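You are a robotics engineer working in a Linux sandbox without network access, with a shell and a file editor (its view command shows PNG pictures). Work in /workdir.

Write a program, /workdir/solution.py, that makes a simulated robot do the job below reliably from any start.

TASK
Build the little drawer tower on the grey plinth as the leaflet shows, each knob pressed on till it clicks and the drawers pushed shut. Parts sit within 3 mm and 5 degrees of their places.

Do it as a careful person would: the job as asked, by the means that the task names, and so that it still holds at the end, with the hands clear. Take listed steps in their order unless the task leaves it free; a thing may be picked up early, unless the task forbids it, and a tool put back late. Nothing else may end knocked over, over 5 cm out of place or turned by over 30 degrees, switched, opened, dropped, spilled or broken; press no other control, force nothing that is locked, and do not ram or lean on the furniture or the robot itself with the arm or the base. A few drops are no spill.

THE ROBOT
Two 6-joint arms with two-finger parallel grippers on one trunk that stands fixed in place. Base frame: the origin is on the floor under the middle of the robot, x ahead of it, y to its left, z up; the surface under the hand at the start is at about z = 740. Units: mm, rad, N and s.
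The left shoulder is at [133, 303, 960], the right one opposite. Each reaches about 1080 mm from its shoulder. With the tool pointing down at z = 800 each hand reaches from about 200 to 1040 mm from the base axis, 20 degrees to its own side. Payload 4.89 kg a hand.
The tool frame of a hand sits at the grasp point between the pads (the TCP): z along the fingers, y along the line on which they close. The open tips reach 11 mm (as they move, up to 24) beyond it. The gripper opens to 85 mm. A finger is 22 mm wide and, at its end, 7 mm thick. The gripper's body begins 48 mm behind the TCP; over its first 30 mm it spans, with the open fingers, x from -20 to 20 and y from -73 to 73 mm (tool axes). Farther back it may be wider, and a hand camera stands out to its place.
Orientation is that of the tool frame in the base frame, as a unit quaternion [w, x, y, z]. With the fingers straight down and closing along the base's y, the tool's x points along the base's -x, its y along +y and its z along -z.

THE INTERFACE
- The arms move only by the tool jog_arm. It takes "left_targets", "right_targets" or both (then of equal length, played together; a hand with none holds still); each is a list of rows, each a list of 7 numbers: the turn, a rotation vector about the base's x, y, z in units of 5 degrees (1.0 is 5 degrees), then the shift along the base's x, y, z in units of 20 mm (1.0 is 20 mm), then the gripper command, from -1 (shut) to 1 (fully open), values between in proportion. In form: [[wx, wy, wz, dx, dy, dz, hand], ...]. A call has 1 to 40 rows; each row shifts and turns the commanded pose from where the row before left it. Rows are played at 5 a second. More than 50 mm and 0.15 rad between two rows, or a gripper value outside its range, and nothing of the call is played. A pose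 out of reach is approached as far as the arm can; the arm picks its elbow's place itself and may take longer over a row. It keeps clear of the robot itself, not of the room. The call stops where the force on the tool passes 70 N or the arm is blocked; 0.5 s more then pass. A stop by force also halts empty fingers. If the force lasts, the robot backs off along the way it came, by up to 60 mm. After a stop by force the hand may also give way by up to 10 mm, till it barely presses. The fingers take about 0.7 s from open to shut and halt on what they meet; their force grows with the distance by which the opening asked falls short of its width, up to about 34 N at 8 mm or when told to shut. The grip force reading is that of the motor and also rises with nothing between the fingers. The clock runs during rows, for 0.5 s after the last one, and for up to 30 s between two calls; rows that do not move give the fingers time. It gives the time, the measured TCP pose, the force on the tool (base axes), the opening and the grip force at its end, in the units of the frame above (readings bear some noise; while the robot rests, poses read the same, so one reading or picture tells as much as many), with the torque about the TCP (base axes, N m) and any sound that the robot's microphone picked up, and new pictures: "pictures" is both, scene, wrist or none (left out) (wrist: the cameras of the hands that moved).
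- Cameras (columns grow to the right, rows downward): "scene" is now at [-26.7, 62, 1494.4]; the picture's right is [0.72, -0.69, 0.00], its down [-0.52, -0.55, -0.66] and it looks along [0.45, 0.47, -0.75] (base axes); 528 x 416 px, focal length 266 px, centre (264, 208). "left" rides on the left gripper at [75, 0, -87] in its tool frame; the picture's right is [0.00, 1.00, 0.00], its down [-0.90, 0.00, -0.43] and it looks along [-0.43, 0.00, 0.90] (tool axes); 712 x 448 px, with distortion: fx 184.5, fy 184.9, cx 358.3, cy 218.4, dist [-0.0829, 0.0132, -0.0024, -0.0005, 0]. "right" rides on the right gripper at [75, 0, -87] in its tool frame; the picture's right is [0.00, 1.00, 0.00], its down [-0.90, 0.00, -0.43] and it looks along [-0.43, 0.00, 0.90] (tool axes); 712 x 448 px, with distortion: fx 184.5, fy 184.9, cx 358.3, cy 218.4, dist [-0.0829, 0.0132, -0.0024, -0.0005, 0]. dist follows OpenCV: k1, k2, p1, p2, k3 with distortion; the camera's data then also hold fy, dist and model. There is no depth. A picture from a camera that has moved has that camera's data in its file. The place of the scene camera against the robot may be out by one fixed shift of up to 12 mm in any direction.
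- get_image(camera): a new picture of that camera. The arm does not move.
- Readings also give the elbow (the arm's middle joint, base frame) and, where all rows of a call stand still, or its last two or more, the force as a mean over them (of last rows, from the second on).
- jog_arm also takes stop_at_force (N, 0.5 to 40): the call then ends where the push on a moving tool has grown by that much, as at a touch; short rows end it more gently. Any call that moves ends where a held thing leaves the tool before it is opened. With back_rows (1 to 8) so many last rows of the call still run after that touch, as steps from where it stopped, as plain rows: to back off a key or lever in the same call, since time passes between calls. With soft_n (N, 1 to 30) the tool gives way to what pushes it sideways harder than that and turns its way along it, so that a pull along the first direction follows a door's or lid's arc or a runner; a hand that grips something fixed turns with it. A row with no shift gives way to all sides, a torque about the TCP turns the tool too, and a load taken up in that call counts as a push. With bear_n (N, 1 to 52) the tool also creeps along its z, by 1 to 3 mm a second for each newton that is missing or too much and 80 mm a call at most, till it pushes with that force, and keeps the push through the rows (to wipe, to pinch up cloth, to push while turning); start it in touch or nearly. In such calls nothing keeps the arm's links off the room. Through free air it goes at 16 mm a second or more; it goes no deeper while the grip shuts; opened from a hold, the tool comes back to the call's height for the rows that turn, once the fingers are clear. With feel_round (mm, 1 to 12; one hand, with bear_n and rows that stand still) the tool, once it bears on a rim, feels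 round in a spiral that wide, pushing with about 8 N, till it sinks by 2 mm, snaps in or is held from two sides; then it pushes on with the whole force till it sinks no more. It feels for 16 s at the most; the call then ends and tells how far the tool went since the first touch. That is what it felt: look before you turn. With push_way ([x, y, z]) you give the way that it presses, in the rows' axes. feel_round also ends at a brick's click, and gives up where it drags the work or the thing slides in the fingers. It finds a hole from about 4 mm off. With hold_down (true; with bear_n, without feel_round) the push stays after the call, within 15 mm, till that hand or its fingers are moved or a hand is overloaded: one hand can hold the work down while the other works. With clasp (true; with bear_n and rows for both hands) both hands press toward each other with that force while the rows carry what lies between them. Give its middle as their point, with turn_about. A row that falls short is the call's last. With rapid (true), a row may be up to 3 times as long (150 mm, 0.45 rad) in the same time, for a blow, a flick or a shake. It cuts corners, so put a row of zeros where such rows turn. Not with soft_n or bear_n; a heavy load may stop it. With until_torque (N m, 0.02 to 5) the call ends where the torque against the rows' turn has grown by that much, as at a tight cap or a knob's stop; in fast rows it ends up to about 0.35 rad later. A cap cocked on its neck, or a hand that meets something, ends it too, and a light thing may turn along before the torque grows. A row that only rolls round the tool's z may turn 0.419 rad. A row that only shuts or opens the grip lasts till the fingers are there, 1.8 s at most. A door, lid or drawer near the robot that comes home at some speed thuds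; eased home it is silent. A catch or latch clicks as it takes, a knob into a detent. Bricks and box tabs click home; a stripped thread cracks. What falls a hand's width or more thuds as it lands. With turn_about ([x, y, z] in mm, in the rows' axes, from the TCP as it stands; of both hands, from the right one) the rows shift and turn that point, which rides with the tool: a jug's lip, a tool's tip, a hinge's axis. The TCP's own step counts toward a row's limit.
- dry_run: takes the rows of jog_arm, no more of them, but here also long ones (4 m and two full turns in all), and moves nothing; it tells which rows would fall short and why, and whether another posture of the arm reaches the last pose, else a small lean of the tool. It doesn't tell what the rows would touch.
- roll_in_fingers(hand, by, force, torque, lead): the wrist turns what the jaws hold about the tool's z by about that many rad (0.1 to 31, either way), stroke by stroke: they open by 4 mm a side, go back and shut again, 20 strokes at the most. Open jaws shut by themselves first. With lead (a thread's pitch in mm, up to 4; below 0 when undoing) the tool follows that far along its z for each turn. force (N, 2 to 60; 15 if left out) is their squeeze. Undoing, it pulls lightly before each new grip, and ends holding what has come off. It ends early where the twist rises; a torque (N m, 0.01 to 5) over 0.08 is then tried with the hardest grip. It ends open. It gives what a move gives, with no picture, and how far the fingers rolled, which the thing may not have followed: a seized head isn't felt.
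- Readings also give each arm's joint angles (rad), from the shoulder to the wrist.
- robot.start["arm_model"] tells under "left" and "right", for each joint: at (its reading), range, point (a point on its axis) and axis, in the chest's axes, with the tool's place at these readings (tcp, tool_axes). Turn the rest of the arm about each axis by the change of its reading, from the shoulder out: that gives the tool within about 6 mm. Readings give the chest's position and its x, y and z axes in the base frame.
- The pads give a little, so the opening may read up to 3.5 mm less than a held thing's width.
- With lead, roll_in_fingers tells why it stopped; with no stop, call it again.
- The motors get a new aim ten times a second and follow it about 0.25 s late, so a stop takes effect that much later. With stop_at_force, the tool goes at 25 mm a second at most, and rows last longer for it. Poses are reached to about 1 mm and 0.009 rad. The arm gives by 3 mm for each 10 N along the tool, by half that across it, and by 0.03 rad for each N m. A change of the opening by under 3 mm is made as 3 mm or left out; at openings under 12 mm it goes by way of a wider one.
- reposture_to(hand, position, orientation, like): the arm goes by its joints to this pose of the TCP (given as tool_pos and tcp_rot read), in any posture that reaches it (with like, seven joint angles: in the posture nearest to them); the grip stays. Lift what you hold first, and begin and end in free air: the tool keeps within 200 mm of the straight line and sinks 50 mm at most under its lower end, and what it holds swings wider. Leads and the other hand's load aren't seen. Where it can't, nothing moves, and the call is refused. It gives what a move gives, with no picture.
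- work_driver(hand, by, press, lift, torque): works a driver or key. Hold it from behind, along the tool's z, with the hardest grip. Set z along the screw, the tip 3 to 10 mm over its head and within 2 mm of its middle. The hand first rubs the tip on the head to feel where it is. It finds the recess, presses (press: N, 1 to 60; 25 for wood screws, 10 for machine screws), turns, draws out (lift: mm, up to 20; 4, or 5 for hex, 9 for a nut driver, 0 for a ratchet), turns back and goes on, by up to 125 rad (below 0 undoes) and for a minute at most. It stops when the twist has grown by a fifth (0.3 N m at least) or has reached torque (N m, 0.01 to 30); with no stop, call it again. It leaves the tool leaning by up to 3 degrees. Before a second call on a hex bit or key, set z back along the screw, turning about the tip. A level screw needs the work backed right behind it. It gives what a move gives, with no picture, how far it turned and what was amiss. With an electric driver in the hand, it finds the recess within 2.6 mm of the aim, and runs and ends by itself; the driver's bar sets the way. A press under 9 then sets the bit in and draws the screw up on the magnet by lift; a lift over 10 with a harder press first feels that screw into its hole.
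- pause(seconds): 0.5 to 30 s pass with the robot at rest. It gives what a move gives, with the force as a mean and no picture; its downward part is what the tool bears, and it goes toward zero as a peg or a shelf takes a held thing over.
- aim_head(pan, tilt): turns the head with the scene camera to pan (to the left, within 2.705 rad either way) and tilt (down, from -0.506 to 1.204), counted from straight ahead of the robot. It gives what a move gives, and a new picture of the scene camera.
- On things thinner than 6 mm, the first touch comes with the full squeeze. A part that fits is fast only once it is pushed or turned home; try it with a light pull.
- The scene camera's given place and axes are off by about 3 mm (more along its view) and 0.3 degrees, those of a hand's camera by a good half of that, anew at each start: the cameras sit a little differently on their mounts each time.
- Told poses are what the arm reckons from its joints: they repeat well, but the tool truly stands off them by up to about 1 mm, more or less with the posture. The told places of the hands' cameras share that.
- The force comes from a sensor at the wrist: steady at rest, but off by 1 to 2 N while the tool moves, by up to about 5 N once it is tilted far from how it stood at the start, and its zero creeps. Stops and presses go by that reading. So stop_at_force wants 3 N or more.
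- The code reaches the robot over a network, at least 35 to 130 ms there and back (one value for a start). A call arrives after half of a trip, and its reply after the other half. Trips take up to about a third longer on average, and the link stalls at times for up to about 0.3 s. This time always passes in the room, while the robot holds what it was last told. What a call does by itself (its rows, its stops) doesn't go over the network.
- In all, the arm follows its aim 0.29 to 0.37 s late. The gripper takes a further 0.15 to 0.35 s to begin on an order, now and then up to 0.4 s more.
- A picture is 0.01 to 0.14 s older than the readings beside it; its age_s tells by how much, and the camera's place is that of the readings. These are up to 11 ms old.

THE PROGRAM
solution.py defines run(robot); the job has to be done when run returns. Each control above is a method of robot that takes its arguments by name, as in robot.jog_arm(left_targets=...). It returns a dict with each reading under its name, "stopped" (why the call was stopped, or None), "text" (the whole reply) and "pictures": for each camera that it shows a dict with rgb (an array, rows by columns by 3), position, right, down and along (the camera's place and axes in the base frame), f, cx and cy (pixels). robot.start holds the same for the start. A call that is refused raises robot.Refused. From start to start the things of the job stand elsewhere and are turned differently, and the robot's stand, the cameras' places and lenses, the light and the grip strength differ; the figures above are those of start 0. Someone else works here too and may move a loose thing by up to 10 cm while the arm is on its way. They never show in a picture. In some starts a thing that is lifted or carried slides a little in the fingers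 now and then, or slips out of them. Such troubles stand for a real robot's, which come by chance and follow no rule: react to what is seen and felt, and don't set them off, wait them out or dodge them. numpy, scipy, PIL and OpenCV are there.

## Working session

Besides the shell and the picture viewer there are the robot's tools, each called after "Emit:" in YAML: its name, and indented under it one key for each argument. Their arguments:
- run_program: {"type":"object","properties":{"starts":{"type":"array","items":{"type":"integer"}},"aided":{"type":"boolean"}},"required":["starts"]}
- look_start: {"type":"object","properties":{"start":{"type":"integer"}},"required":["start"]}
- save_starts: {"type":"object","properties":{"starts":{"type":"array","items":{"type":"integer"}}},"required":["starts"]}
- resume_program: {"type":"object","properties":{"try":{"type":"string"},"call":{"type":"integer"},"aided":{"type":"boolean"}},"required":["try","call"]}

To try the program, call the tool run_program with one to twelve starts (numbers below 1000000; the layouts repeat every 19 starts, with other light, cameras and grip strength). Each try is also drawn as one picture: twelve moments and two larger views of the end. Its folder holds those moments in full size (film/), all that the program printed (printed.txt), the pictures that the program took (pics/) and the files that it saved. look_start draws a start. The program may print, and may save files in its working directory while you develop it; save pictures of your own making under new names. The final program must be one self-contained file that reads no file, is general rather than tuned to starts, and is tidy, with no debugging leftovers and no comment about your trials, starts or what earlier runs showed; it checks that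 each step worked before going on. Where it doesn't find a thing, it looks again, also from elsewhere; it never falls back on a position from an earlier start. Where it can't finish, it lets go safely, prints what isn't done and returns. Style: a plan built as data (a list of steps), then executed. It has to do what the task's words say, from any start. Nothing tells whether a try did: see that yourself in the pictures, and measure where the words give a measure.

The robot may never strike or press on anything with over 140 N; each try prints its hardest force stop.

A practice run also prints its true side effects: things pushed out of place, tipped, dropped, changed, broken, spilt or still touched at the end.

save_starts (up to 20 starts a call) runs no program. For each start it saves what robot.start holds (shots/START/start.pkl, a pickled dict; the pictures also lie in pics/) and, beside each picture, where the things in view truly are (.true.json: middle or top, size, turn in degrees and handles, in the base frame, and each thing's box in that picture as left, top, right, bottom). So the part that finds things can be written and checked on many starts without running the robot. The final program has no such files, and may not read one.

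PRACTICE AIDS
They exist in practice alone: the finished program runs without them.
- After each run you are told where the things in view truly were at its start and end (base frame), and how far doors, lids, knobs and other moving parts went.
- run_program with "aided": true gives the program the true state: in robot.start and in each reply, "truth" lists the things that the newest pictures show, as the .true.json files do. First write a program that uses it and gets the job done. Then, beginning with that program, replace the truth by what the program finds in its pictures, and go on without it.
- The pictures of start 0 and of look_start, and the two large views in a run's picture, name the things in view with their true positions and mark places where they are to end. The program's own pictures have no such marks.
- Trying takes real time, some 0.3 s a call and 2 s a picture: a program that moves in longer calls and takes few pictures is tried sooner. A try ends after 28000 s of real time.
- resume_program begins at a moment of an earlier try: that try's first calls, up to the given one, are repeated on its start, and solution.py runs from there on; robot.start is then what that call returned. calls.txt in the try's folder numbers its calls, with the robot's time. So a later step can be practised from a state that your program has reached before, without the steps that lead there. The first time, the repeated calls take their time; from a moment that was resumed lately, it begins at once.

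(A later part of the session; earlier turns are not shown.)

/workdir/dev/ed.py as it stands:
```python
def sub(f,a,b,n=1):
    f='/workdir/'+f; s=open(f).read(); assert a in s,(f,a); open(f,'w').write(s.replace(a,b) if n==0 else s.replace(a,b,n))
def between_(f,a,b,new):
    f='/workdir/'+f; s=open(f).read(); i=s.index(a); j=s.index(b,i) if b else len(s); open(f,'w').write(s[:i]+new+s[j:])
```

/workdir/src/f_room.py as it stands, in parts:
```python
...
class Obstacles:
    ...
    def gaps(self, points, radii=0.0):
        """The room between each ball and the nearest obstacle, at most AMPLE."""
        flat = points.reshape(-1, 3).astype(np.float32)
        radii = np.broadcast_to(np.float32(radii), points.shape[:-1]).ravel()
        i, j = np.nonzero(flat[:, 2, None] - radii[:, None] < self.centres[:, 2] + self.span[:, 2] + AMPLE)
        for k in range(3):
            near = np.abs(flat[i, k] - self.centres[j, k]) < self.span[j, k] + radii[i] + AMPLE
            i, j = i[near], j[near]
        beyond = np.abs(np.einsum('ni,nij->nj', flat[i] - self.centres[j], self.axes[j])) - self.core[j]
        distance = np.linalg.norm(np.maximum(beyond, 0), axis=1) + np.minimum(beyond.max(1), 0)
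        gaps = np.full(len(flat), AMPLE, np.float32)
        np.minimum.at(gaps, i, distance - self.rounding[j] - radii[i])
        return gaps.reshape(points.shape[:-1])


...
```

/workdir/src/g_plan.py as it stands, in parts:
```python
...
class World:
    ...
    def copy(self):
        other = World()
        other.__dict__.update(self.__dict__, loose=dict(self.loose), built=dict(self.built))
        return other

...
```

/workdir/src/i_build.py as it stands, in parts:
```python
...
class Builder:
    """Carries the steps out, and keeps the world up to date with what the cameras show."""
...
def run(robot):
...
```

```bash
cd /workdir; cat runs/020_start1/log.txt | cut -c1-200
```

```text
   found teal drawer 0.72 [525. -16. 804.]
   found pink drawer 0.72 [440. -16. 804.]
   found purple drawer 0.66 [355. -15. 804.]
   found drawer tray 0.6 [439. -57. 743.]
   found frame tray 0.57 [511. 448. 741.]
   found plinth 0.75 [533. 165. 747.]
   found leaflet 0.81 [864. 103. 870.]
   found pink drawer 0.71 [440. -16. 804.]
   found purple drawer 0.65 [355. -15. 804.]
   found teal drawer 0.65 [525. -16. 804.]
   found knob 1 0.56 [ 495. -176.  747.]
   found knob 2 0.52 [ 371. -120.  752.]
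   found knob 3 0.47 [ 533. -103.  750.]
   found plinth 0.73 [532. 165. 747.]
   found frame 1 0.78 [434. 373. 771.]
   found frame 2 0.78 [436. 524. 771.]
   found top 0.76 [588. 522. 757.]
   found frame 3 0.74 [585. 370. 770.]
   teal drawer [true off [ 0.4 -0.6  0.8] yaw 0.1]
   pink drawer [true off [ 0.4 -0.5  1.1] yaw 0.1]
   purple drawer [true off [-0.1 -0.2  1.2] yaw -0.2]
   drawer tray [true off [-1.2 -1.7 -1.7] yaw -179.9]
   frame tray [true off [ 0.   1.  -4.2] yaw -179.9]
   leaflet [true off [-22.    4.1  -2.8] yaw 0.3]
   knob 1 [true off [ 0.6 -2.  -2.8] yaw 33.0]
   knob 2 [true off [ 0.7 -0.2  0.4] yaw -89.9]
   knob 3 [true off [ 0.3 -1.  -1.8] yaw 23.0]
   frame 1 [true off [-0.1  0.5  1.1] yaw 0.1]
   frame 2 [true off [-0.1 -0.4  1. ] yaw 0.3]
   top [true off [-0.4 -0.  -0.4] yaw -179.7]
   frame 3 [true off [-0.8  0.3  0.1] yaw 0.2]
site (0.0 0.0 -0.0|0.0 0.0 0.0) {'sites': np.int64(648), 'least': np.float64(3.612611701203442), 'parts': [('purple drawer', 0.7), ('pink drawer', 0.5), ('teal drawer', 0.2), ('frame 3', 0.0), ('frame
STEP stack frame 3 0 # 31
  take frame 3 left 0.01 grip (0.0 57.5 45.9|180.0 0.0 0.0) # 31
   sharpen frame 3 0.83 92 change (1.0 0.8 0.4|-0.0 0.1 0.2) [true off [ 0.  -0.7  0.5] yaw 0.3]
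   width 2.8 at (0.2 0.1 0.4|0.1 -0.1 -0.0)
   in hand frame 3 0.67 [0.68, 0.66] 81 off (0.2 -0.0 -0.2|0.1 -0.0 0.0) w 2.8
   vantage -0.35 [-55.   0.  -0.] -20 # 39
   in hand frame 3 0.67 [0.67, 0.67] 81 off (-0.0 -0.0 -0.6|-0.0 0.1 0.0) w 2.8
   tower 0.81 33 change (0.4 -0.3 -0.8|0.0 -0.0 0.1) [0.11 0.14 0.27] [true off [-1.3 -0.6 -1.3] yaw 0.5]
   in hand frame 3 0.68 [0.69, 0.69] 81 off (0.0 -0.0 -0.6|-0.0 0.1 -0.0) w 2.8
   hover (-0.6 0.1 10.1|-0.1 0.2 -0.1)
      #46 stopped in row 8 (left hand): force's li | 
   seated (0.0 0.2 -0.1|0.2 0.0 0.0) [0.  0.3 0.6]
   tower 0.78 116 change (0.1 -0.1 -0.1|-0.2 -0.0 0.1) [0.09 0.07 0.21] [true off [-1.3 -0.5 -1.3] yaw 0.6]
   check frame 3 0.82 91 (0.0 0.0 0.0|-0.1 -0.0 -0.0) [0.12 0.08 0.28]
STEP stack frame 1 1 # 49
  take frame 1 left 0.04 grip (0.0 57.5 45.9|180.0 0.0 0.0) # 49
   sharpen frame 1 0.85 92 change (0.8 -0.2 -0.5|0.1 -0.1 0.2) [true off [-0.4 -0.3  0.6] yaw 0.3]
   width 2.8 at (0.0 -0.1 -0.2|0.1 0.1 -0.0)
   in hand frame 1 0.68 [0.69, 0.68] 80 off (-0.1 -0.1 -0.3|-0.0 0.1 -0.1) w 2.8
   vantage -0.35 [-55.  -0.   0.] -20 # 56
   in hand frame 1 0.67 [0.68, 0.67] 80 off (-0.1 -0.0 -0.3|-0.0 0.2 -0.0) w 2.8
   tower 0.80 85 change (-0.4 0.3 0.6|0.1 -0.0 -0.1) [0.08 0.09 0.28] [true off [-1.2 -1.  -0.8] yaw 0.5]
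   in hand frame 1 0.69 [0.69, 0.68] 80 off (-0.2 -0.0 -0.3|-0.0 0.2 -0.0) w 2.8
   hover (0.4 0.1 10.2|0.1 0.3 0.1)
      #63 stopped in row 8 (left hand): force's li | 
   seated (0.1 -0.1 -0.5|0.0 0.1 0.1) [0.  0.  1.2]
   tower 0.73 140 change (1.2 -0.0 0.6|-0.0 -0.3 -0.1) [0.09 0.08 0.21] [true off [-2.1 -0.2 -0.2] yaw 0.4]
   check frame 1 0.75 93 (-0.2 -0.1 -0.3|-0.1 0.1 0.0) [0.14 0.08 0.32]
STEP stack frame 2 2 # 66
  take frame 2 left 0.06 grip (50.2 6.6 47.9|119.3 -119.3 15.7) # 66
   sharpen frame 2 0.76 87 change (-0.2 -0.2 -0.7|0.2 -0.0 0.0) [true off [-0.4 -0.1  0.3] yaw 0.3]
   width 0.0 at (-0.0 0.2 -0.5|0.1 0.1 -0.0)
SETBACK 73 the fingers did not close on the frame 2
  take frame 2 left 0.06 grip (50.2 6.6 47.9|119.3 -119.3 15.7) # 73
   sharpen frame 2 0.24 84 change (-0.8 2.5 0.2|0.0 0.1 0.1) [true off [2.1 0.5 0.5] yaw 0.4]
SETBACK 75 the frame 2 is not where it was
   found frame 2 0.8 [424. 475. 771.]
  refound frame 2 (423.9 474.5 744.2|-0.5 0.1 -91.3) [true off [-1.  -0.4  0.7] yaw -0.3]
  take frame 2 left 0.08 grip (50.2 6.6 47.9|119.3 -119.3 15.7) # 81
   sharpen frame 2 0.79 87 change (0.0 -0.3 -0.1|0.2 0.1 0.0) [true off [-1.4 -0.5  0.7] yaw -0.3]
   width 2.8 at (0.3 -0.1 0.1|-0.1 0.3 -0.1)
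   in hand frame 2 0.69 [0.69, 0.69] 65 off (-0.0 -0.2 -0.8|-0.0 -0.0 0.0) w 2.8
   vantage -0.28 [-110.   -0.   -0.] 0 # 88
   in hand frame 2 0.70 [0.7, 0.7] 64 off (0.0 0.0 -0.9|-0.0 0.0 0.0) w 2.8
   tower 0.70 65 change (-2.0 -0.3 0.6|0.1 0.5 0.2) [0.19 0.15 0.29] [true off [-0.4 -1.3  0.3] yaw 0.6]
   in hand frame 2 0.72 [0.72, 0.72] 64 off (-0.0 0.0 -0.8|-0.0 -0.0 0.0) w 2.8
   hover (0.1 -0.1 10.0|0.2 0.2 0.0)
      #95 stopped in row 7 (left hand): force's li | 
   seated (-0.1 -0.5 -1.5|-0.1 -0.1 0.1) [-0.4  0.8  0.8]
   tower 0.79 126 change (1.9 -0.3 -0.5|0.0 -0.5 -0.1) [0.11 0.12 0.19] [true off [-1.6  0.2 -0.2] yaw 0.5]
   check frame 2 0.77 94 (-0.2 0.0 -0.2|-0.0 0.1 0.0) [0.09 0.11 0.23]
STEP stack top 3 # 98
  take top left 0.01 grip (-62.5 0.0 39.2|127.3 127.3 0.0) # 98
   sharpen top 0.79 85 change (-0.9 -0.2 0.0|-0.7 0.3 -0.1) [true off [-0.4 -0.8 -0.3] yaw -179.8]
   width 2.8 at (-0.1 -0.6 0.2|0.1 -0.0 0.0)
   in hand top 0.73 [0.73, 0.73] 69 off (-0.0 -0.5 -1.1|0.0 0.0 0.0) w 2.8
   vantage -0.34 [ 55. -55.   0.] -20 # 105
   in hand top 0.66 [0.63, 0.63] 69 off (0.0 -0.6 -1.5|0.1 0.1 0.1) w 2.8
   tower 0.74 82 change (-1.9 0.4 -0.6|-0.0 0.3 0.1) [0.13 0.15 0.2 ] [true off [-0.4 -1.3 -0.8] yaw 0.6]
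   in hand top 0.57 [0.59, 0.57] 69 off (0.0 -0.6 -1.4|0.2 0.0 0.1) w 2.8
   hover (-0.7 -0.2 9.6|-0.1 0.1 0.1)
      #112 stopped in row 7 (left hand): force's li | 
   seated (-0.2 0.6 -1.2|-0.1 -0.1 0.1) [-0.7  0.9  1.4]
   tower 0.61 143 change (-0.5 1.3 0.2|0.1 0.1 -0.1) [0.13 0.14 0.19] [true off [-0.8 -2.6 -0.6] yaw 0.6]
   check top 0.69 84 (0.0 -0.2 -0.1|-0.3 0.1 0.0) [0.09 0.14 0.34]
STEP slide in teal drawer 1 # 115
  take teal drawer left 0.96 grip (-46.9 23.1 48.7|-105.4 105.4 36.3) # 115
   sharpen teal drawer 0.67 70 change (-0.4 -0.1 -1.2|0.1 0.1 -0.1) [true off [-0.8 -0.3  0.9] yaw 0.1]
   width 2.8 at (-0.9 -0.1 -0.1|-0.1 0.1 -0.2)
   in hand teal drawer 0.67 [0.67, 0.67] 54 off (0.0 0.6 0.2|-0.2 0.0 0.0) w 2.8
   vantage -0.53 [110.  55.   0.] -20 # 122
   in hand teal drawer 0.70 [0.7, 0.7] 54 off (0.1 0.9 -0.0|-0.1 0.0 0.0) w 2.8
   tower 0.64 156 change (1.5 -0.7 -0.1|0.1 -0.4 -0.2) [0.07 0.14 0.07] [true off [-1.5 -1.1 -0.8] yaw 0.3]
   in hand teal drawer 0.75 [0.75, 0.75] 54 off (0.0 0.8 0.1|0.1 0.0 -0.0) w 2.8
   ready (-0.4 -120.5 1.6|-0.2 -0.1 -0.3)
      #129 stopped in row 4 (left hand): force's li | 
   in 63.9 (-0.4 -114.2 2.1|-0.2 -0.0 -0.2) [-1.7 -0.4  2.9]
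SETBACK 130 the teal drawer stuck
   vantage -0.53 [110.  55.   0.] -20 # 130
   in hand teal drawer 0.71 [0.71, 0.71] 54 off (0.1 0.9 -0.0|-0.1 0.1 0.0) w 2.8
   tower 0.65 152 change (-0.2 5.0 0.0|-0.1 0.2 -0.8) [0.08 0.15 0.07] [true off [-1.6 -1.1 -0.7] yaw -0.4]
   in hand teal drawer 0.75 [0.75, 0.75] 54 off (0.0 0.8 0.0|0.1 0.0 0.0) w 2.8
   ready (0.0 -119.7 1.9|-0.0 0.2 0.1)
      #137 stopped in row 4 (left hand): force's li | 
   in 64.2 (-0.2 -114.1 1.5|-0.0 0.2 0.1) [-2.   0.1  2.4]
SETBACK 138 the teal drawer stuck
   vantage -0.53 [110.  55.   0.] -20 # 138
   in hand teal drawer 0.70 [0.71, 0.71] 54 off (0.0 0.9 -0.1|-0.1 0.1 0.0) w 2.8
   tower 0.66 153 change (0.8 6.3 -0.1|0.1 -0.1 -0.5) [0.08 0.15 0.08] [true off [-1.4 -0.2 -0.8] yaw 0.1]
   in hand teal drawer 0.74 [0.74, 0.74] 54 off (0.0 0.8 0.1|0.1 0.0 0.0) w 2.8
   ready (-0.3 -120.0 1.4|-0.2 0.1 -0.1)
   in 0.3 (0.1 -50.1 1.1|0.2 -0.2 -0.2) [-0.9  0.2  2.3]
   tower 0.69 130 change (-0.2 0.2 0.0|-0.1 0.2 0.1) [0.21 0.16 0.13] [true off [-1.4 -0.5 -0.8] yaw 0.2]
   check teal drawer 0.83 54 (-0.4 -0.9 0.5|0.6 0.3 0.5) [0.3  0.21 0.28]
STEP push shut teal drawer 1 # 148
   pushed 1.8 [0.8 2.6 4.2]
   vantage -0.69 [-55.  55.  45.] 0 # 152
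   tower 0.65 171 change (0.3 1.3 0.4|0.1 -0.0 -0.0) [0.14 0.07 0.08] [true off [-1.4 -1.3 -0.4] yaw 0.2]
   check teal drawer 0.81 33 (0.4 -0.1 0.3|0.0 -0.1 -0.1) [0.44 0.22 0.34]
STEP slide in pink drawer 0 # 154
  take pink drawer left 0.73 grip (46.9 25.9 42.3|-110.4 110.4 29.6) # 154
   sharpen pink drawer 0.63 73 change (-0.6 0.3 -1.8|-0.2 0.2 0.2) [true off [-1.5  0.2  0.7] yaw -0.1]
   width 2.8 at (-0.4 0.2 -0.0|-0.4 -0.0 0.0)
   in hand pink drawer 0.64 [0.64, 0.64] 56 off (0.0 0.1 0.4|0.0 0.0 0.0) w 2.8
   vantage -0.54 [-110.   55.   45.] 20 # 162
   in hand pink drawer 0.57 [0.58, 0.58] 56 off (0.1 0.2 0.4|0.2 -0.0 0.0) w 2.8
   tower 0.66 146 change (-0.1 0.2 -0.3|-0.1 0.1 0.3) [0.16 0.08 0.08] [true off [-1.5 -1.5 -0.8] yaw 0.5]
   in hand pink drawer 0.60 [0.62, 0.62] 56 off (0.0 0.3 0.3|0.0 -0.0 -0.0) w 2.8
   ready (0.3 -119.9 1.0|0.2 -0.1 -0.0)
   in 1.2 (0.5 -51.1 1.2|-0.1 -0.1 -0.0) [1.5 1.7 1.6]
   tower 0.61 80 change (0.8 1.3 -0.7|0.0 -0.0 -0.5) [0.16 0.36 0.21] [true off [-1.9 -1.  -1.5] yaw -1.0]
   check pink drawer 0.79 51 (2.9 -1.7 0.2|0.7 -0.2 0.8) [0.17 0.35 0.31]
STEP push shut pink drawer 0 # 172
   pushed 1.9 [-0.4  3.2  3.1]
   vantage -0.66 [-110.   55.   -0.] 20 # 176
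   tower 0.61 129 change (-0.4 1.6 1.2|-0.2 0.0 -0.5) [0.11 0.06 0.07] [true off [-1.7 -0.4 -0.2] yaw -0.5]
   check pink drawer 0.75 26 (-1.4 -2.5 0.4|-0.1 0.0 -0.6) [0.44 0.1  0.27]
STEP slide in purple drawer 2 # 178
  take purple drawer left 0.95 grip (46.9 25.9 42.3|-110.4 110.4 29.6) # 178
   sharpen purple drawer 0.65 79 change (0.0 0.5 -1.8|0.7 -0.2 -0.1) [true off [-1.3 -0.2  0.9] yaw 0.0]
   width 2.8 at (0.0 0.2 -0.4|-0.1 0.0 -0.1)
   in hand purple drawer 0.69 [0.69, 0.69] 56 off (0.0 -0.0 0.2|-0.0 0.0 0.0) w 2.8
   vantage -0.6 [-55. 110.  90.] 0 # 186
   in hand purple drawer 0.58 [0.59, 0.59] 56 off (0.0 0.6 0.1|0.2 -0.0 0.0) w 2.8
   tower 0.64 188 change (-0.5 -0.4 -0.3|0.4 0.1 1.1) [0.11 0.09 0.16] [true off [-1.1 -0.4 -0.5] yaw 0.6]
   in hand purple drawer 0.59 [0.61, 0.63] 56 off (0.1 0.5 0.1|0.2 -0.0 0.0) w 2.8
   ready (0.3 -119.9 1.3|-0.1 -0.0 0.1)
      #193 stopped in row 4 (left hand): force's li | 
   in 63.2 (-0.0 -113.4 1.2|-0.1 -0.0 0.1) [-1.3 -0.1  2.1]
SETBACK 194 the purple drawer stuck
   vantage -0.6 [-55. 110.  90.] 0 # 194
   in hand purple drawer 0.60 [0.62, 0.61] 56 off (-0.0 0.6 0.1|0.1 -0.0 -0.0) w 2.8
   tower 0.67 180 change (0.4 4.7 -0.3|-0.4 -0.0 0.2) [0.12 0.09 0.16] [true off [-1.5 -0.7 -0.8] yaw -0.2]
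   in hand purple drawer 0.59 [0.61, 0.61] 56 off (0.1 0.6 0.1|0.2 -0.0 0.1) w 2.8
   ready (0.2 -120.3 0.9|-0.1 0.1 0.2)
   in 0.8 (0.7 -50.2 1.6|-0.1 0.0 -0.1) [ 0.4 -0.3  1.6]
   tower 0.61 129 change (0.8 0.5 -0.6|0.2 -0.1 0.0) [0.17 0.22 0.18] [true off [-2.4 -0.5 -1.5] yaw -0.1]
   check purple drawer 0.75 52 (1.2 -0.4 0.4|1.6 -0.3 0.1) [0.17 0.36 0.33]
STEP push shut purple drawer 2 # 204
      #207 stopped in row 15 (left hand): force's l | 
   pushed 2.3 [-0.9  0.7  3.5]
   vantage -0.8 [ 0. 55. 90.] 0 # 208
   tower 0.67 234 change (-1.0 0.1 0.6|-0.0 0.2 0.1) [0.07 0.08 0.07] [true off [-1.7 -1.3 -0.9] yaw -0.1]
   check purple drawer 0.78 32 (1.0 -1.1 1.1|-0.2 0.1 0.3) [0.26 0.3  0.34]
STEP press on knob 1 0 # 210
  take knob 1 left 0.65 grip (-9.4 0.0 27.5|166.3 0.0 68.9) # 210
   sharpen knob 1 0.56 8 change (-0.6 2.5 -0.3|-0.1 0.5 -0.0) [true off [ 0.1  0.5 -3.1] yaw 33.0]
      #214 stopped in row 8 (left hand): force's li | 
   width 20.5 at (1.3 0.3 -6.3|-0.4 0.0 -0.1)
   in hand knob 1 0.58 [0.67, 0.67] 6 off (0.6 0.0 0.1|-0.0 -0.0 0.0) w 20.5
   vantage -0.67 [-110.  110.   -0.] 0 # 218
   in hand knob 1 0.73 [0.73, 0.74] 6 off (0.3 0.0 0.0|-0.0 -0.0 0.0) w 20.5
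   tower 0.55 183 change (0.7 0.3 0.4|-0.0 -0.1 -0.2) [0.09 0.05 0.04] [true off [-2.4 -1.1 -0.5] yaw -0.2]
      #225 stopped in row 9 (right hand): force's l | 
   hold (0.4 -0.1 1.4|0.5 -0.5 -0.0) [-4.4 -3.5 35.4]
   SLID 0.54 0.69 (1.8 0.0 1.4|0.0 0.0 0.0)
   in hand knob 1 0.69 [0.69, 0.69] 6 off (0.0 -0.0 0.0|0.0 -0.0 -0.0) w 20.5
   tower 0.68 56 change (-0.4 -0.8 -0.0|-0.1 -0.0 0.2) [0.42 0.3  0.13] [true off [-1.6 -0.7 -0.5] yaw -0.0]
   check pink drawer 0.91 13 (0.3 -0.1 -0.1|0.2 -0.0 0.0) [0.45 0.34 0.19]
   ready (-0.2 -0.7 10.9|-0.2 0.1 -0.0)
      #231 stopped in row 12 (left hand): force's l | 
   pressed (-0.6 -0.3 3.5|0.5 -0.6 -0.0) [-1.6  0.   3.9] False
      #232 stopped in row 5 (left hand): it sank and bears again, or is held from two sides; the commanded pose is now the measured one | the left tool went since the first touch: [-0.7, -0.9, 0.9] / 
   felt round (0.1 -0.1 -0.3|0.5 -2.0 0.0) [0.5 1.1 3.2] True
   tower 0.74 124 change (-0.3 -0.8 0.1|0.2 0.0 -0.4) [0.32 0.2  0.13] [true off [-1.9 -0.3 -0.4] yaw -0.4]
   check knob 1 0.57 9 (0.4 0.3 0.1|-0.0 0.3 -0.0) [1.03 0.87 0.57]
STEP press on knob 2 1 # 237
  take knob 2 left 0.47 grip (-9.4 0.0 27.5|166.3 0.0 68.9) # 239
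   sharpen knob 2 0.69 8 change (-1.4 -0.7 -0.4|0.3 0.6 -0.0) [true off [-0.6  0.   0. ] yaw -89.9]
   width 20.8 at (0.1 0.0 0.2|-0.0 -0.1 0.0)
   in hand knob 2 0.86 [0.86, 0.87] 6 off (0.3 0.0 0.0|-0.0 -0.0 0.0) w 20.8
   vantage -0.68 [-110.   55.    0.] 20 # 246
   in hand knob 2 0.91 [0.92, 0.92] 6 off (0.2 0.0 0.0|-0.0 -0.0 0.0) w 20.8
   tower 0.53 248 change (0.4 0.4 -0.1|-0.0 -0.2 -0.5) [0.07 0.04 0.04] [true off [-2.4 -0.3 -0.5] yaw -0.8]
      #252 stopped in row 9 (right hand): force's l | 
   hold (0.6 -0.4 1.4|0.2 -0.5 -0.1) [-3.7 -3.9 34.3]
   in hand knob 2 0.81 [0.81, 0.82] 6 off (-0.1 0.0 -0.0|-0.0 -0.0 0.0) w 20.8
   tower 0.69 117 change (-0.7 -0.9 0.3|0.0 0.1 0.5) [0.2  0.17 0.12] [true off [-1.3 -0.1 -0.2] yaw -0.3]
   check teal drawer 0.84 10 (-0.2 -0.0 -0.3|0.1 -0.1 -0.0) [0.46 0.34 0.27]
   ready (-0.0 0.2 11.3|0.1 -0.0 -0.3)
      #258 stopped in row 14 (left hand): force's l | heard: snap
   pressed (-1.0 -0.8 1.0|0.0 -0.0 -0.1) [0.6 1.5 4.6] True
   tower 0.68 180 change (0.4 0.4 -0.4|-0.1 -0.1 -0.0) [0.22 0.16 0.13] [true off [-1.9 -1.1 -0.6] yaw -0.3]
   check knob 2 0.65 8 (0.6 -1.0 0.2|-0.0 0.3 -0.0) [1.01 0.9  0.51]
STEP press on knob 3 2 # 263
  take knob 3 left 0.6 grip (-9.4 0.0 27.5|166.3 0.0 68.9) # 265
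   sharpen knob 3 0.71 9 change (-1.3 -0.3 1.8|-0.7 -0.3 -0.0) [true off [-1.  -0.2 -0. ] yaw 23.0]
   width 20.5 at (0.2 -0.8 0.5|-0.3 -0.2 0.0)
   in hand knob 3 0.90 [0.9, 0.91] 6 off (0.2 0.0 0.0|-0.0 -0.0 0.0) w 20.5
   vantage -0.8 [ -0. 110.  90.] 0 # 272
   in hand knob 3 0.74 [0.75, 0.76] 6 off (0.5 -0.0 0.1|0.0 -0.0 -0.0) w 20.5
   tower 0.56 238 change (-0.4 -1.1 -0.3|-0.1 0.0 0.1) [0.04 0.05 0.06] [true off [-0.9 -0.5 -0.9] yaw -0.2]
      #278 stopped in row 9 (right hand): force's l | 
   hold (1.2 0.2 0.5|0.1 -0.7 -0.0) [-4.4 -3.8 34. ]
   in hand knob 3 0.78 [0.78, 0.79] 6 off (-0.3 0.0 -0.0|-0.0 -0.0 0.0) w 20.5
   tower 0.68 179 change (-0.4 -0.3 0.9|0.4 -0.0 0.2) [0.15 0.14 0.11] [true off [-1.3 -0.5 -0. ] yaw 0.0]
   check purple drawer 0.92 8 (0.5 -0.1 0.1|-0.0 -0.0 0.1) [0.46 0.34 0.28]
   ready (-0.0 -0.1 11.0|-0.0 -0.1 -0.1)
      #284 stopped in row 14 (left hand): force's l | heard: snap
   pressed (-0.4 -0.2 -0.1|0.1 -0.5 -0.3) [0.1 0.6 5.2] True
   tower 0.69 223 change (-0.0 -0.5 -0.6|-0.2 0.1 -0.2) [0.18 0.14 0.11] [true off [-1.  -0.2 -0.6] yaw -0.2]
   check knob 3 0.53 8 (0.1 -0.1 -0.2|0.1 0.1 0.0) [1.02 0.91 0.52]
calls 292 cpu 93
```

```bash
cd /workdir; grep -v "in hand\|vantage" runs/020_start2/log.txt | sed -n '30,200p' | cut -c1-180 | awk '/STEP slide in teal/,0' | head -90
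```

```text
STEP slide in teal drawer 1 # 100
  take teal drawer right 1.12 grip (-39.0 1.4 20.4|0.0 127.3 127.3) # 101
   sharpen teal drawer 0.80 31 change (0.1 2.0 -0.7|0.0 0.3 -0.0) [true off [-0.4 -0.5  0.7] yaw 0.5]
   width 40.8 at (0.3 -0.1 0.0|-0.2 0.1 -0.2)
   SLID 0.62 0.76 (-2.8 0.0 -1.2|0.0 1.8 -0.0)
      #113 stopped in row 6 (right hand): force's l | 
  take teal drawer left 0.83 grip (-46.9 20.9 47.7|-100.8 -100.8 -41.8) # 116
   sharpen teal drawer 0.65 81 change (-0.4 -0.9 1.3|0.2 -0.5 0.0) [true off [-1.5  0.5  1.4] yaw 0.3]
   width 2.8 at (-0.3 -0.4 0.1|0.0 0.1 -0.1)
   SLID 0.67 0.81 (-0.8 -0.1 2.7|0.0 0.1 0.1)
   tower 0.60 157 change (1.1 1.4 0.1|0.4 0.0 -0.4) [0.1  0.15 0.17] [true off [-0.7 -1.5 -0.6] yaw -1.5]
   ready (-0.4 -119.8 0.7|-0.0 0.1 -0.0)
   in 1.2 (-0.9 -50.0 0.4|-0.0 0.1 -0.0) [-0.3  1.9  0.7]
   tower 0.63 162 change (-1.4 -0.1 -0.3|-0.1 0.2 0.3) [0.1  0.16 0.1 ] [true off [ 0.2 -0.5 -0.9] yaw -1.2]
   check teal drawer 0.74 39 (-0.9 -1.6 0.4|0.2 0.4 -0.3) [0.19 0.31 0.73]
STEP push shut teal drawer 1 # 134
   pushed 2.1 [-3.4  4.4  2.1]
   tower 0.59 142 change (0.1 0.5 0.1|-0.2 -0.1 0.1) [0.11 0.12 0.08] [true off [-0.4  0.1 -0.8] yaw -0.1]
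   check teal drawer 0.74 32 (0.0 -2.1 0.6|-0.5 0.1 -0.1) [0.29 0.31 0.33]
STEP slide in purple drawer 2 # 140
  take purple drawer left 1.39 grip (-44.8 -0.6 20.4|15.7 119.3 119.3) # 140
   sharpen purple drawer 0.66 33 change (-1.2 0.3 0.3|-0.6 0.9 1.1) [true off [-0.1  0.5  0.6] yaw -0.6]
   width 40.8 at (0.2 0.0 -0.2|-0.1 -0.1 0.0)
      #151 stopped in row 7 (left hand): force's li | 
  take purple drawer left 0.98 grip (46.9 20.9 47.7|-100.8 100.8 41.8) # 153
   sharpen purple drawer 0.68 64 change (-0.3 -0.2 -0.5|0.2 0.3 -0.1) [true off [ 0.2 -0.2  0.8] yaw -0.1]
   width 2.8 at (0.1 -0.5 -0.5|0.2 0.0 -0.1)
   tower 0.62 210 change (-0.7 -0.1 -0.2|0.1 0.1 -0.1) [0.08 0.1  0.13] [true off [-0.   0.6 -1. ] yaw -0.2]
   ready (-0.5 -120.0 1.5|-0.1 0.0 -0.1)
   in 0.7 (-0.7 -49.9 1.1|-0.0 0.0 -0.0) [-0.8  1.6  1.5]
   tower 0.68 150 change (0.6 1.3 -0.8|-0.1 -0.1 -0.3) [0.22 0.16 0.15] [true off [ 0.5 -0.8 -1.8] yaw -0.5]
   check purple drawer 0.73 49 (0.3 -2.2 1.5|-0.5 -0.2 -0.4) [0.37 0.24 0.28]
STEP push shut purple drawer 2 # 171
      #174 stopped in row 15 (left hand): force's l | 
   pushed 3.7 [-2.1  3.2  1.1]
   tower 0.61 221 change (-0.4 -1.3 0.3|-0.3 0.1 0.1) [0.07 0.09 0.07] [true off [-0.1  0.4 -1.6] yaw -0.4]
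   check purple drawer 0.78 36 (-0.2 -2.5 0.8|-0.6 0.0 0.1) [0.25 0.29 0.22]
STEP slide in pink drawer 0 # 177
  take pink drawer left 0.92 grip (46.9 20.9 47.7|-100.8 -100.8 -41.8) # 177
   sharpen pink drawer 0.50 80 change (-0.2 1.6 2.1|0.2 0.4 0.3) [true off [-0.9  0.3  1.2] yaw 179.3]
   width 0.0 at (-0.6 0.4 -0.4|-0.0 0.1 -0.1)
SETBACK 185 the fingers did not close on the pink drawer
  take pink drawer left 0.92 grip (46.9 20.9 47.7|-100.8 -100.8 -41.8) # 185
   sharpen pink drawer 0.46 81 change (1.1 0.1 -1.5|-0.1 0.8 0.0) [true off [0.2 1.1 1.1] yaw -179.6]
   width 0.0 at (0.6 -0.2 -0.7|0.2 0.1 -0.0)
SETBACK 192 the fingers did not close on the pink drawer
  take pink drawer left 0.91 grip (46.9 20.9 47.7|-100.8 100.8 41.8) # 192
   sharpen pink drawer 0.62 65 change (-1.3 0.6 -2.2|0.2 2.0 -0.1) [true off [ 0.3 -0.7  0.6] yaw 179.4]
   width 0.0 at (-0.6 -0.0 -0.2|-0.1 0.1 -0.1)
SETBACK 199 the fingers did not close on the pink drawer
  take pink drawer left 0.86 grip (46.9 25.9 42.3|-110.4 110.4 29.6) # 199
   sharpen pink drawer 0.50 70 change (0.2 -0.2 -0.4|-0.1 0.8 0.0) [true off [ 1.  -0.7  0.7] yaw 179.7]
   width 0.0 at (0.3 0.0 -0.2|0.1 -0.1 0.1)
SETBACK 206 the fingers did not close on the pink drawer
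  take pink drawer left 0.84 grip (46.9 25.9 42.3|-110.4 110.4 29.6) # 206
   sharpen pink drawer 0.51 69 change (-0.2 -0.1 -0.7|0.0 0.7 0.0) [true off [ 0.5 -1.2  0.9] yaw 179.9]
   width 0.0 at (-0.3 -0.3 -0.4|-0.1 -0.1 0.3)
SETBACK 213 the fingers did not close on the pink drawer
  take pink drawer left 0.82 grip (46.9 25.9 42.3|-110.4 110.4 29.6) # 213
   sharpen pink drawer 0.49 69 change (0.1 0.0 -0.2|-0.0 0.8 -0.0) [true off [ 1.  -1.1  0.9] yaw -179.8]
   width 0.0 at (0.6 0.3 0.0|-0.1 0.0 -0.2)
SETBACK 220 the fingers did not close on the pink drawer
  take pink drawer left 0.81 grip (46.9 25.9 42.3|-110.4 110.4 29.6) # 220
   sharpen pink drawer 0.51 70 change (-0.1 0.1 0.0|-0.1 0.5 -0.0) [true off [ 0.1 -1.2  0.7] yaw 179.7]
   width 0.0 at (-0.1 0.0 0.1|0.0 0.1 0.1)
SETBACK 227 the fingers did not close on the pink drawer
  take pink drawer left 0.8 grip (46.9 25.9 42.3|-110.4 110.4 29.6) # 227
   sharpen pink drawer 0.50 69 change (-0.1 -0.2 -0.4|0.2 0.4 0.0) [true off [ 0.3 -1.4  0.9] yaw -179.8]
   width 0.0 at (0.4 -0.6 -0.1|-0.2 0.0 -0.1)
SETBACK 234 the fingers did not close on the pink drawer
calls 234 cpu 107
```

```bash
cd /workdir/dev; python - <<'EOF'
from ed import *
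sub('src/f_room.py','''        flat = points.reshape(-1, 3).astype(np.float32)
        radii = np.broadcast_to(np.float32(radii), points.shape[:-1]).ravel()
''','''        if points.size > 30000 and len(points) > 1:
            return np.concatenate([self.gaps(half, radii) for half in np.array_split(points, 2)])
        flat = points.reshape(-1, 3).astype(np.float32)
        radii = np.broadcast_to(np.float32(radii), points.shape[:-1]).ravel()
''')
EOF
cd /workdir; cat > dev/hook1.py <<'EOF'
import sys
sys.argv=[sys.argv[0]]+sys.argv[1:]
exec(open('/workdir/dev/replay.py').read().split("if __name__")[0])
fake=Fake(sys.argv[1]); recs=[]; B=[]
_init=Builder.__init__
def init(s,r): _init(s,r); B.append(s)
Builder.__init__=init
def log(*a):
    if not B: return
    b=B[0]; w=b.world
    recs.append(dict(call=fake.n,text=' '.join(map(str,a)),tower=w.tower.copy(),built=dict(w.built),loose=dict(w.loose),site=b.site,
       arms={k:dict(pose=x.pose,part=x.part,grip=x.grip,taken=x.taken.grip if x.taken else None,width=x.width,lens=x.lens) for k,x in b.arms.items()}))
try: run(fake)
except End as e: print('END',e)
print(sys.argv[1],fake.n,len(fake.R),f'{time.process_time():.0f}s {resource.getrusage(0).ru_maxrss//1024}MB')
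pickle.dump(recs,open(f'/workdir/runs/{sys.argv[1]}/recs.pkl','wb'))
EOF
export OMP_NUM_THREADS=1 OPENBLAS_NUM_THREADS=1; printf '%s\n' 0 1 2 12 13 17 | xargs -P2 -I{} python dev/hook1.py 020_start{}
```

```text
Trying again: the pink drawer stuck.
Trying again: the purple drawer stuck.
Trying again: the purple drawer stuck.
020_start1 274 275 74s 302MB
Trying again: the fingers did not close on the knob 2.
Trying again: the knob 2 is not where it was.
Trying again: the knob 3 is not where it was.
020_start0 283 284 120s 333MB
Trying again: the fingers did not close on the pink drawer.
Trying again: the fingers did not close on the pink drawer.
Trying again: the fingers did not close on the pink drawer.
Trying again: the fingers did not close on the pink drawer.
Trying again: the fingers did not close on the pink drawer.
Trying again: the fingers did not close on the pink drawer.
Trying again: the fingers did not close on the pink drawer.
Not done: Step(action='slide in', part='pink drawer', level=0) the fingers did not close on the pink drawer
020_start2 234 235 84s 296MB
Trying again: the teal drawer stuck.
Trying again: the teal drawer stuck.
Trying again: the purple drawer stuck.
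Trying again: the purple drawer stuck.
020_start12 289 290 74s 299MB
Trying again: the fingers met something on their way to the frame 2.
Trying again: the frame 2 is not where it was.
Trying again: the right hand did not arrive.
Trying again: the right hand did not arrive.
020_start13 276 277 82s 308MB
Trying again: the pink drawer stuck.
Trying again: the purple drawer stuck.
Trying again: the purple drawer stuck.
020_start17 274 275 71s 301MB
```

```bash
cd /workdir; for s in 0 12 13 17; do echo "=== $s"; awk '/STEP slide in/,/STEP press/' runs/020_start$s/log.txt | grep -v "vantage\|take \|sharpen\|width" | cut -c1-150 | grep -v "in hand" | awk '/STEP push/{skip=1} /STEP slide/{skip=0} !skip' | grep -v "#[0-9]* stopped" | sed 's/\[[0-9. ]*\] \[true/[true/' ; done
```

```text
=== 0
STEP slide in teal drawer 1 # 103
   tower 0.63 190 change (0.0 -0.2 -0.0|-0.2 -0.1 0.3) [true off [-0.1  1.1 -0.4] yaw 0.4]
   ready (0.0 -119.6 1.4|-0.0 0.0 0.0)
   in 1.3 (-0.4 -51.0 0.6|-0.1 -0.0 -0.1) [ 1.5 -0.2 -0.7]
   tower 0.58 95 change (-0.0 -0.7 -0.5|-0.3 0.1 -0.3) [true off [-0.1  0.4 -0.9] yaw 0.1]
   check teal drawer 0.78 49 (0.6 0.3 -0.0|1.8 0.3 0.6) [0.31 0.34 0.39]
STEP slide in pink drawer 0 # 126
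   tower 0.64 208 change (-0.8 1.3 0.3|0.4 0.2 0.1) [true off [-0.8  1.6 -0.9] yaw 0.1]
   ready (-0.1 -120.0 1.8|0.1 0.3 0.3)
   in 1.6 (0.1 -51.2 0.7|0.0 0.2 -0.2) [ 0.6 -1.   0.5]
   tower 0.61 78 change (-0.4 2.1 -0.9|-0.3 -0.2 -1.9) [true off [-1.5  3.7 -1.7] yaw -1.8]
   check pink drawer 0.65 52 (2.7 -1.6 -1.3|0.4 0.3 1.7) [0.33 0.34 0.38]
STEP slide in purple drawer 2 # 150
   tower 0.59 185 change (0.8 -1.6 0.3|-0.2 -0.2 0.2) [true off [ 0.3  0.3 -0.3] yaw -0.0]
   ready (-0.0 -120.2 1.4|-0.1 0.1 -0.1)
   in 0.7 (-0.9 -49.6 1.3|-0.1 0.1 -0.3) [1.4 0.6 0. ]
   tower 0.65 118 change (0.2 1.5 -0.6|0.0 0.2 -0.2) [true off [ 0.4  1.8 -1. ] yaw -0.3]
   check purple drawer 0.73 57 (0.9 -1.6 0.7|1.7 -0.9 -0.2) [0.18 0.29 0.31]
=== 12
STEP slide in teal drawer 1 # 102
   tower 0.69 215 change (-0.6 0.7 0.1|0.6 0.2 0.2) [true off [ 0.1  0.3 -0.5] yaw -0.7]
   ready (-0.3 -120.4 1.0|-0.1 0.1 0.1)
   in 65.1 (0.2 -115.1 0.7|0.0 0.2 0.1) [ 0.8 -1.7  0.8]
SETBACK 120 the teal drawer stuck
   tower 0.72 214 change (0.4 3.9 -0.0|-0.0 -0.0 0.3) [true off [ 0.9  1.  -0.5] yaw -0.4]
   SLID 0.68 0.81 (-0.5 -0.1 -1.8|-0.0 0.2 -0.0)
   ready (-0.1 -120.1 1.5|0.1 -0.3 0.3)
   in 65.4 (0.7 -115.6 1.2|0.1 -0.3 0.3) [ 0.8 -1.6  0.7]
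SETBACK 128 the teal drawer stuck
   tower 0.71 214 change (-0.1 2.4 -0.1|0.0 0.1 0.5) [true off [ 0.4  0.9 -0.6] yaw 0.1]
   ready (0.2 -119.8 1.1|0.3 0.0 0.1)
   in 1.2 (0.3 -51.3 0.7|-0.1 -0.1 0.2) [ 0.1 -1.7  1.7]
   tower 0.68 120 change (-0.4 1.1 -0.3|-0.2 -0.1 -0.3) [true off [ 0.8  2.  -0.9] yaw -0.2]
   check teal drawer 0.75 46 (1.0 -2.1 1.6|-0.5 -0.1 0.1) [0.22 0.42 0.27]
STEP slide in pink drawer 0 # 144
   tower 0.57 205 change (-0.6 0.1 -0.3|-0.2 0.2 -0.3) [true off [-0.7  1.2 -0.5] yaw 0.1]
   ready (0.1 -119.9 0.9|-0.0 0.0 0.1)
   in 0.7 (0.3 -50.9 1.4|-0.0 0.1 0.2) [ 0.5 -1.7  1.2]
   tower 0.63 105 change (0.7 -0.3 0.9|0.0 -0.3 -0.4) [true off [-0.4  0.6  0.4] yaw -0.2]
   check pink drawer 0.70 47 (0.9 -1.7 0.1|-0.2 -0.0 0.1) [0.21 0.43 0.29]
STEP slide in purple drawer 2 # 168
   tower 0.61 216 change (-0.6 -0.4 -0.5|-0.0 0.1 0.6) [true off [-0.3  1.  -0.3] yaw 0.0]
   ready (0.3 -120.0 1.0|-0.1 -0.2 0.1)
   in 63.3 (0.5 -113.6 0.9|-0.1 -0.2 0.2) [ 1.3 -1.5  0.9]
SETBACK 184 the purple drawer stuck
   tower 0.62 215 change (0.6 0.9 0.3|-0.2 0.1 0.5) [true off [-0.3  0.4 -0. ] yaw 0.5]
   SLID 0.53 0.79 (0.3 -0.1 0.2|-0.1 1.9 0.0)
   ready (-0.3 -119.3 1.2|-0.0 0.1 -0.2)
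   in 63.5 (0.0 -114.0 1.5|-0.6 0.1 0.1) [-0.3 -2.4  1.3]
SETBACK 192 the purple drawer stuck
   tower 0.61 218 change (0.9 0.4 0.3|-0.1 0.0 -0.0) [true off [-0.3  0.1  0.3] yaw -0.5]
   ready (-0.0 -120.2 1.4|-0.2 -0.2 0.1)
   in 1.0 (0.1 -51.0 1.3|0.1 0.1 0.0) [ 0.8 -2.   1.2]
   tower 0.68 168 change (-0.1 0.3 -0.6|0.3 0.1 -0.2) [true off [-0.2  0.4 -0.2] yaw -0.7]
   check purple drawer 0.75 48 (0.4 -1.4 0.7|-0.4 -0.1 -0.5) [0.22 0.41 0.27]
=== 13
STEP slide in pink drawer 0 # 114
SETBACK 120 the right hand did not arrive
SETBACK 122 the right hand did not arrive
   tower 0.66 59 change (-0.5 0.8 -0.9|0.0 -0.1 0.1) [true off [ 1.2 -1.4 -0.7] yaw 179.5]
   ready (0.1 -120.3 1.2|0.2 0.0 -0.0)
   in 3.2 (0.4 -53.0 0.9|0.2 0.0 -0.0) [ 0.8 -0.5 -0.1]
   tower 0.69 72 change (0.5 -1.1 1.0|-0.0 0.0 0.5) [true off [-0.9  0.2  0.4] yaw 180.0]
   check pink drawer 0.64 52 (-0.1 -2.9 0.2|-0.3 -0.1 -0.2) [0.3  0.2  0.34]
STEP slide in purple drawer 2 # 145
   tower 0.62 170 change (0.3 -0.8 1.1|-0.1 0.0 -0.2) [true off [-0.6  0.4  1.4] yaw -179.8]
   SLID 0.48 0.62 (0.2 0.0 0.6|-0.0 1.9 0.0)
   ready (-0.4 -119.3 1.3|-0.0 -0.0 -0.2)
   in 0.8 (0.4 -51.0 0.9|0.1 -0.0 0.4) [ 0.6  0.6 -0.8]
   tower 0.59 130 change (0.4 0.1 -1.5|-0.2 -0.1 -0.0) [true off [-0.9  0.  -0. ] yaw -179.8]
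   check purple drawer 0.69 52 (0.8 -0.9 0.1|1.4 -0.3 0.0) [0.32 0.21 0.31]
STEP slide in teal drawer 1 # 170
   tower 0.64 137 change (0.0 2.1 0.7|0.4 0.1 -0.5) [true off [ 0.6 -1.7  0.2] yaw 179.8]
   ready (-0.2 -119.3 1.4|0.1 0.2 0.1)
   in 1.6 (0.4 -51.4 1.1|-0.1 0.1 0.2) [ 0.1  0.9 -2.5]
   tower 0.64 146 change (-0.9 0.1 -0.2|-0.1 0.0 -0.3) [true off [ 1.4 -1.2 -0. ] yaw 179.5]
   check teal drawer 0.70 32 (-0.4 -1.0 1.1|0.6 0.4 0.0) [0.25 0.22 0.73]
=== 17
STEP slide in teal drawer 1 # 101
   tower 0.65 202 change (-0.1 -1.1 1.0|0.3 -0.1 0.1) [true off [1.  0.4 0.1] yaw -0.7]
   ready (-0.6 -119.9 1.6|0.2 0.1 -0.1)
   in 1.3 (-0.3 -50.6 0.4|0.2 0.1 -0.1) [ 0.  -0.6 -0.9]
   tower 0.59 116 change (-0.3 0.0 0.1|0.0 0.1 0.1) [true off [0.7 0.5 0.2] yaw -0.6]
   check teal drawer 0.63 53 (-0.2 1.0 -0.7|1.5 0.1 0.2) [0.18 0.39 0.34]
STEP slide in pink drawer 0 # 127
   SLID 0.33 0.63 (-5.0 0.0 2.3|-0.0 -4.4 0.0)
   tower 0.54 145 change (0.1 -0.9 0.3|0.1 -0.0 -0.0) [true off [-0.3  1.  -0.5] yaw 0.8]
   ready (-0.0 -120.1 0.8|-0.1 -0.0 0.0)
   in 62.1 (0.2 -112.2 1.2|-0.1 -0.0 0.0) [-0.4 -0.3 -0.6]
SETBACK 143 the pink drawer stuck
   SLID 0.35 0.56 (-0.8 -0.0 0.9|0.0 2.9 -0.1)
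   tower 0.56 172 change (-0.4 6.7 -0.8|-0.2 -0.1 0.5) [true off [-0.5  0.7 -1.3] yaw 0.3]
   SLID 0.34 0.64 (-2.0 -0.0 0.8|-0.0 5.5 0.0)
   ready (-0.4 -120.6 0.8|0.2 -0.1 0.3)
   in 1.4 (0.7 -51.0 1.3|0.1 0.0 -0.2) [-0.1 -1.1 -0.2]
   tower 0.59 76 change (1.3 -1.8 1.0|0.1 -0.1 -0.2) [true off [ 0.4 -1.3 -0.3] yaw 0.1]
   check pink drawer 0.62 53 (1.0 1.6 -0.2|0.7 -0.2 0.3) [0.18 0.38 0.35]
STEP slide in purple drawer 2 # 159
   tower 0.61 216 change (-0.3 0.3 -0.5|0.2 -0.0 0.6) [true off [ 0.5  0.1 -0.2] yaw 0.4]
   ready (-0.2 -120.5 1.3|0.1 -0.1 0.0)
   in 63.2 (0.5 -112.9 0.5|0.2 -0.1 -0.1) [-0.4  0.2 -0.9]
SETBACK 175 the purple drawer stuck
   tower 0.59 214 change (1.4 4.2 -1.4|-0.6 -0.2 -0.3) [true off [ 2.6  1.1 -1.6] yaw 0.0]
   ready (0.3 -119.6 1.1|0.0 -0.0 -0.2)
   in 66.0 (0.8 -116.3 1.2|-0.3 -0.1 0.1) [-0.2 -0.9 -1.3]
SETBACK 183 the purple drawer stuck
   tower 0.59 217 change (-1.4 -0.8 1.3|0.2 0.2 -0.0) [true off [ 1.   0.5 -0.4] yaw 0.0]
   ready (-0.1 -119.6 1.3|0.2 0.3 0.1)
   in 0.7 (0.6 -50.0 1.3|0.1 0.0 -0.0) [-0.9 -0.3 -2.3]
   tower 0.59 167 change (-0.2 0.6 -0.3|0.3 0.2 0.7) [true off [ 1.   1.  -0.7] yaw 0.7]
   check purple drawer 0.65 45 (0.4 -0.5 1.0|-1.6 -0.4 -0.4) [0.24 0.49 0.43]
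```

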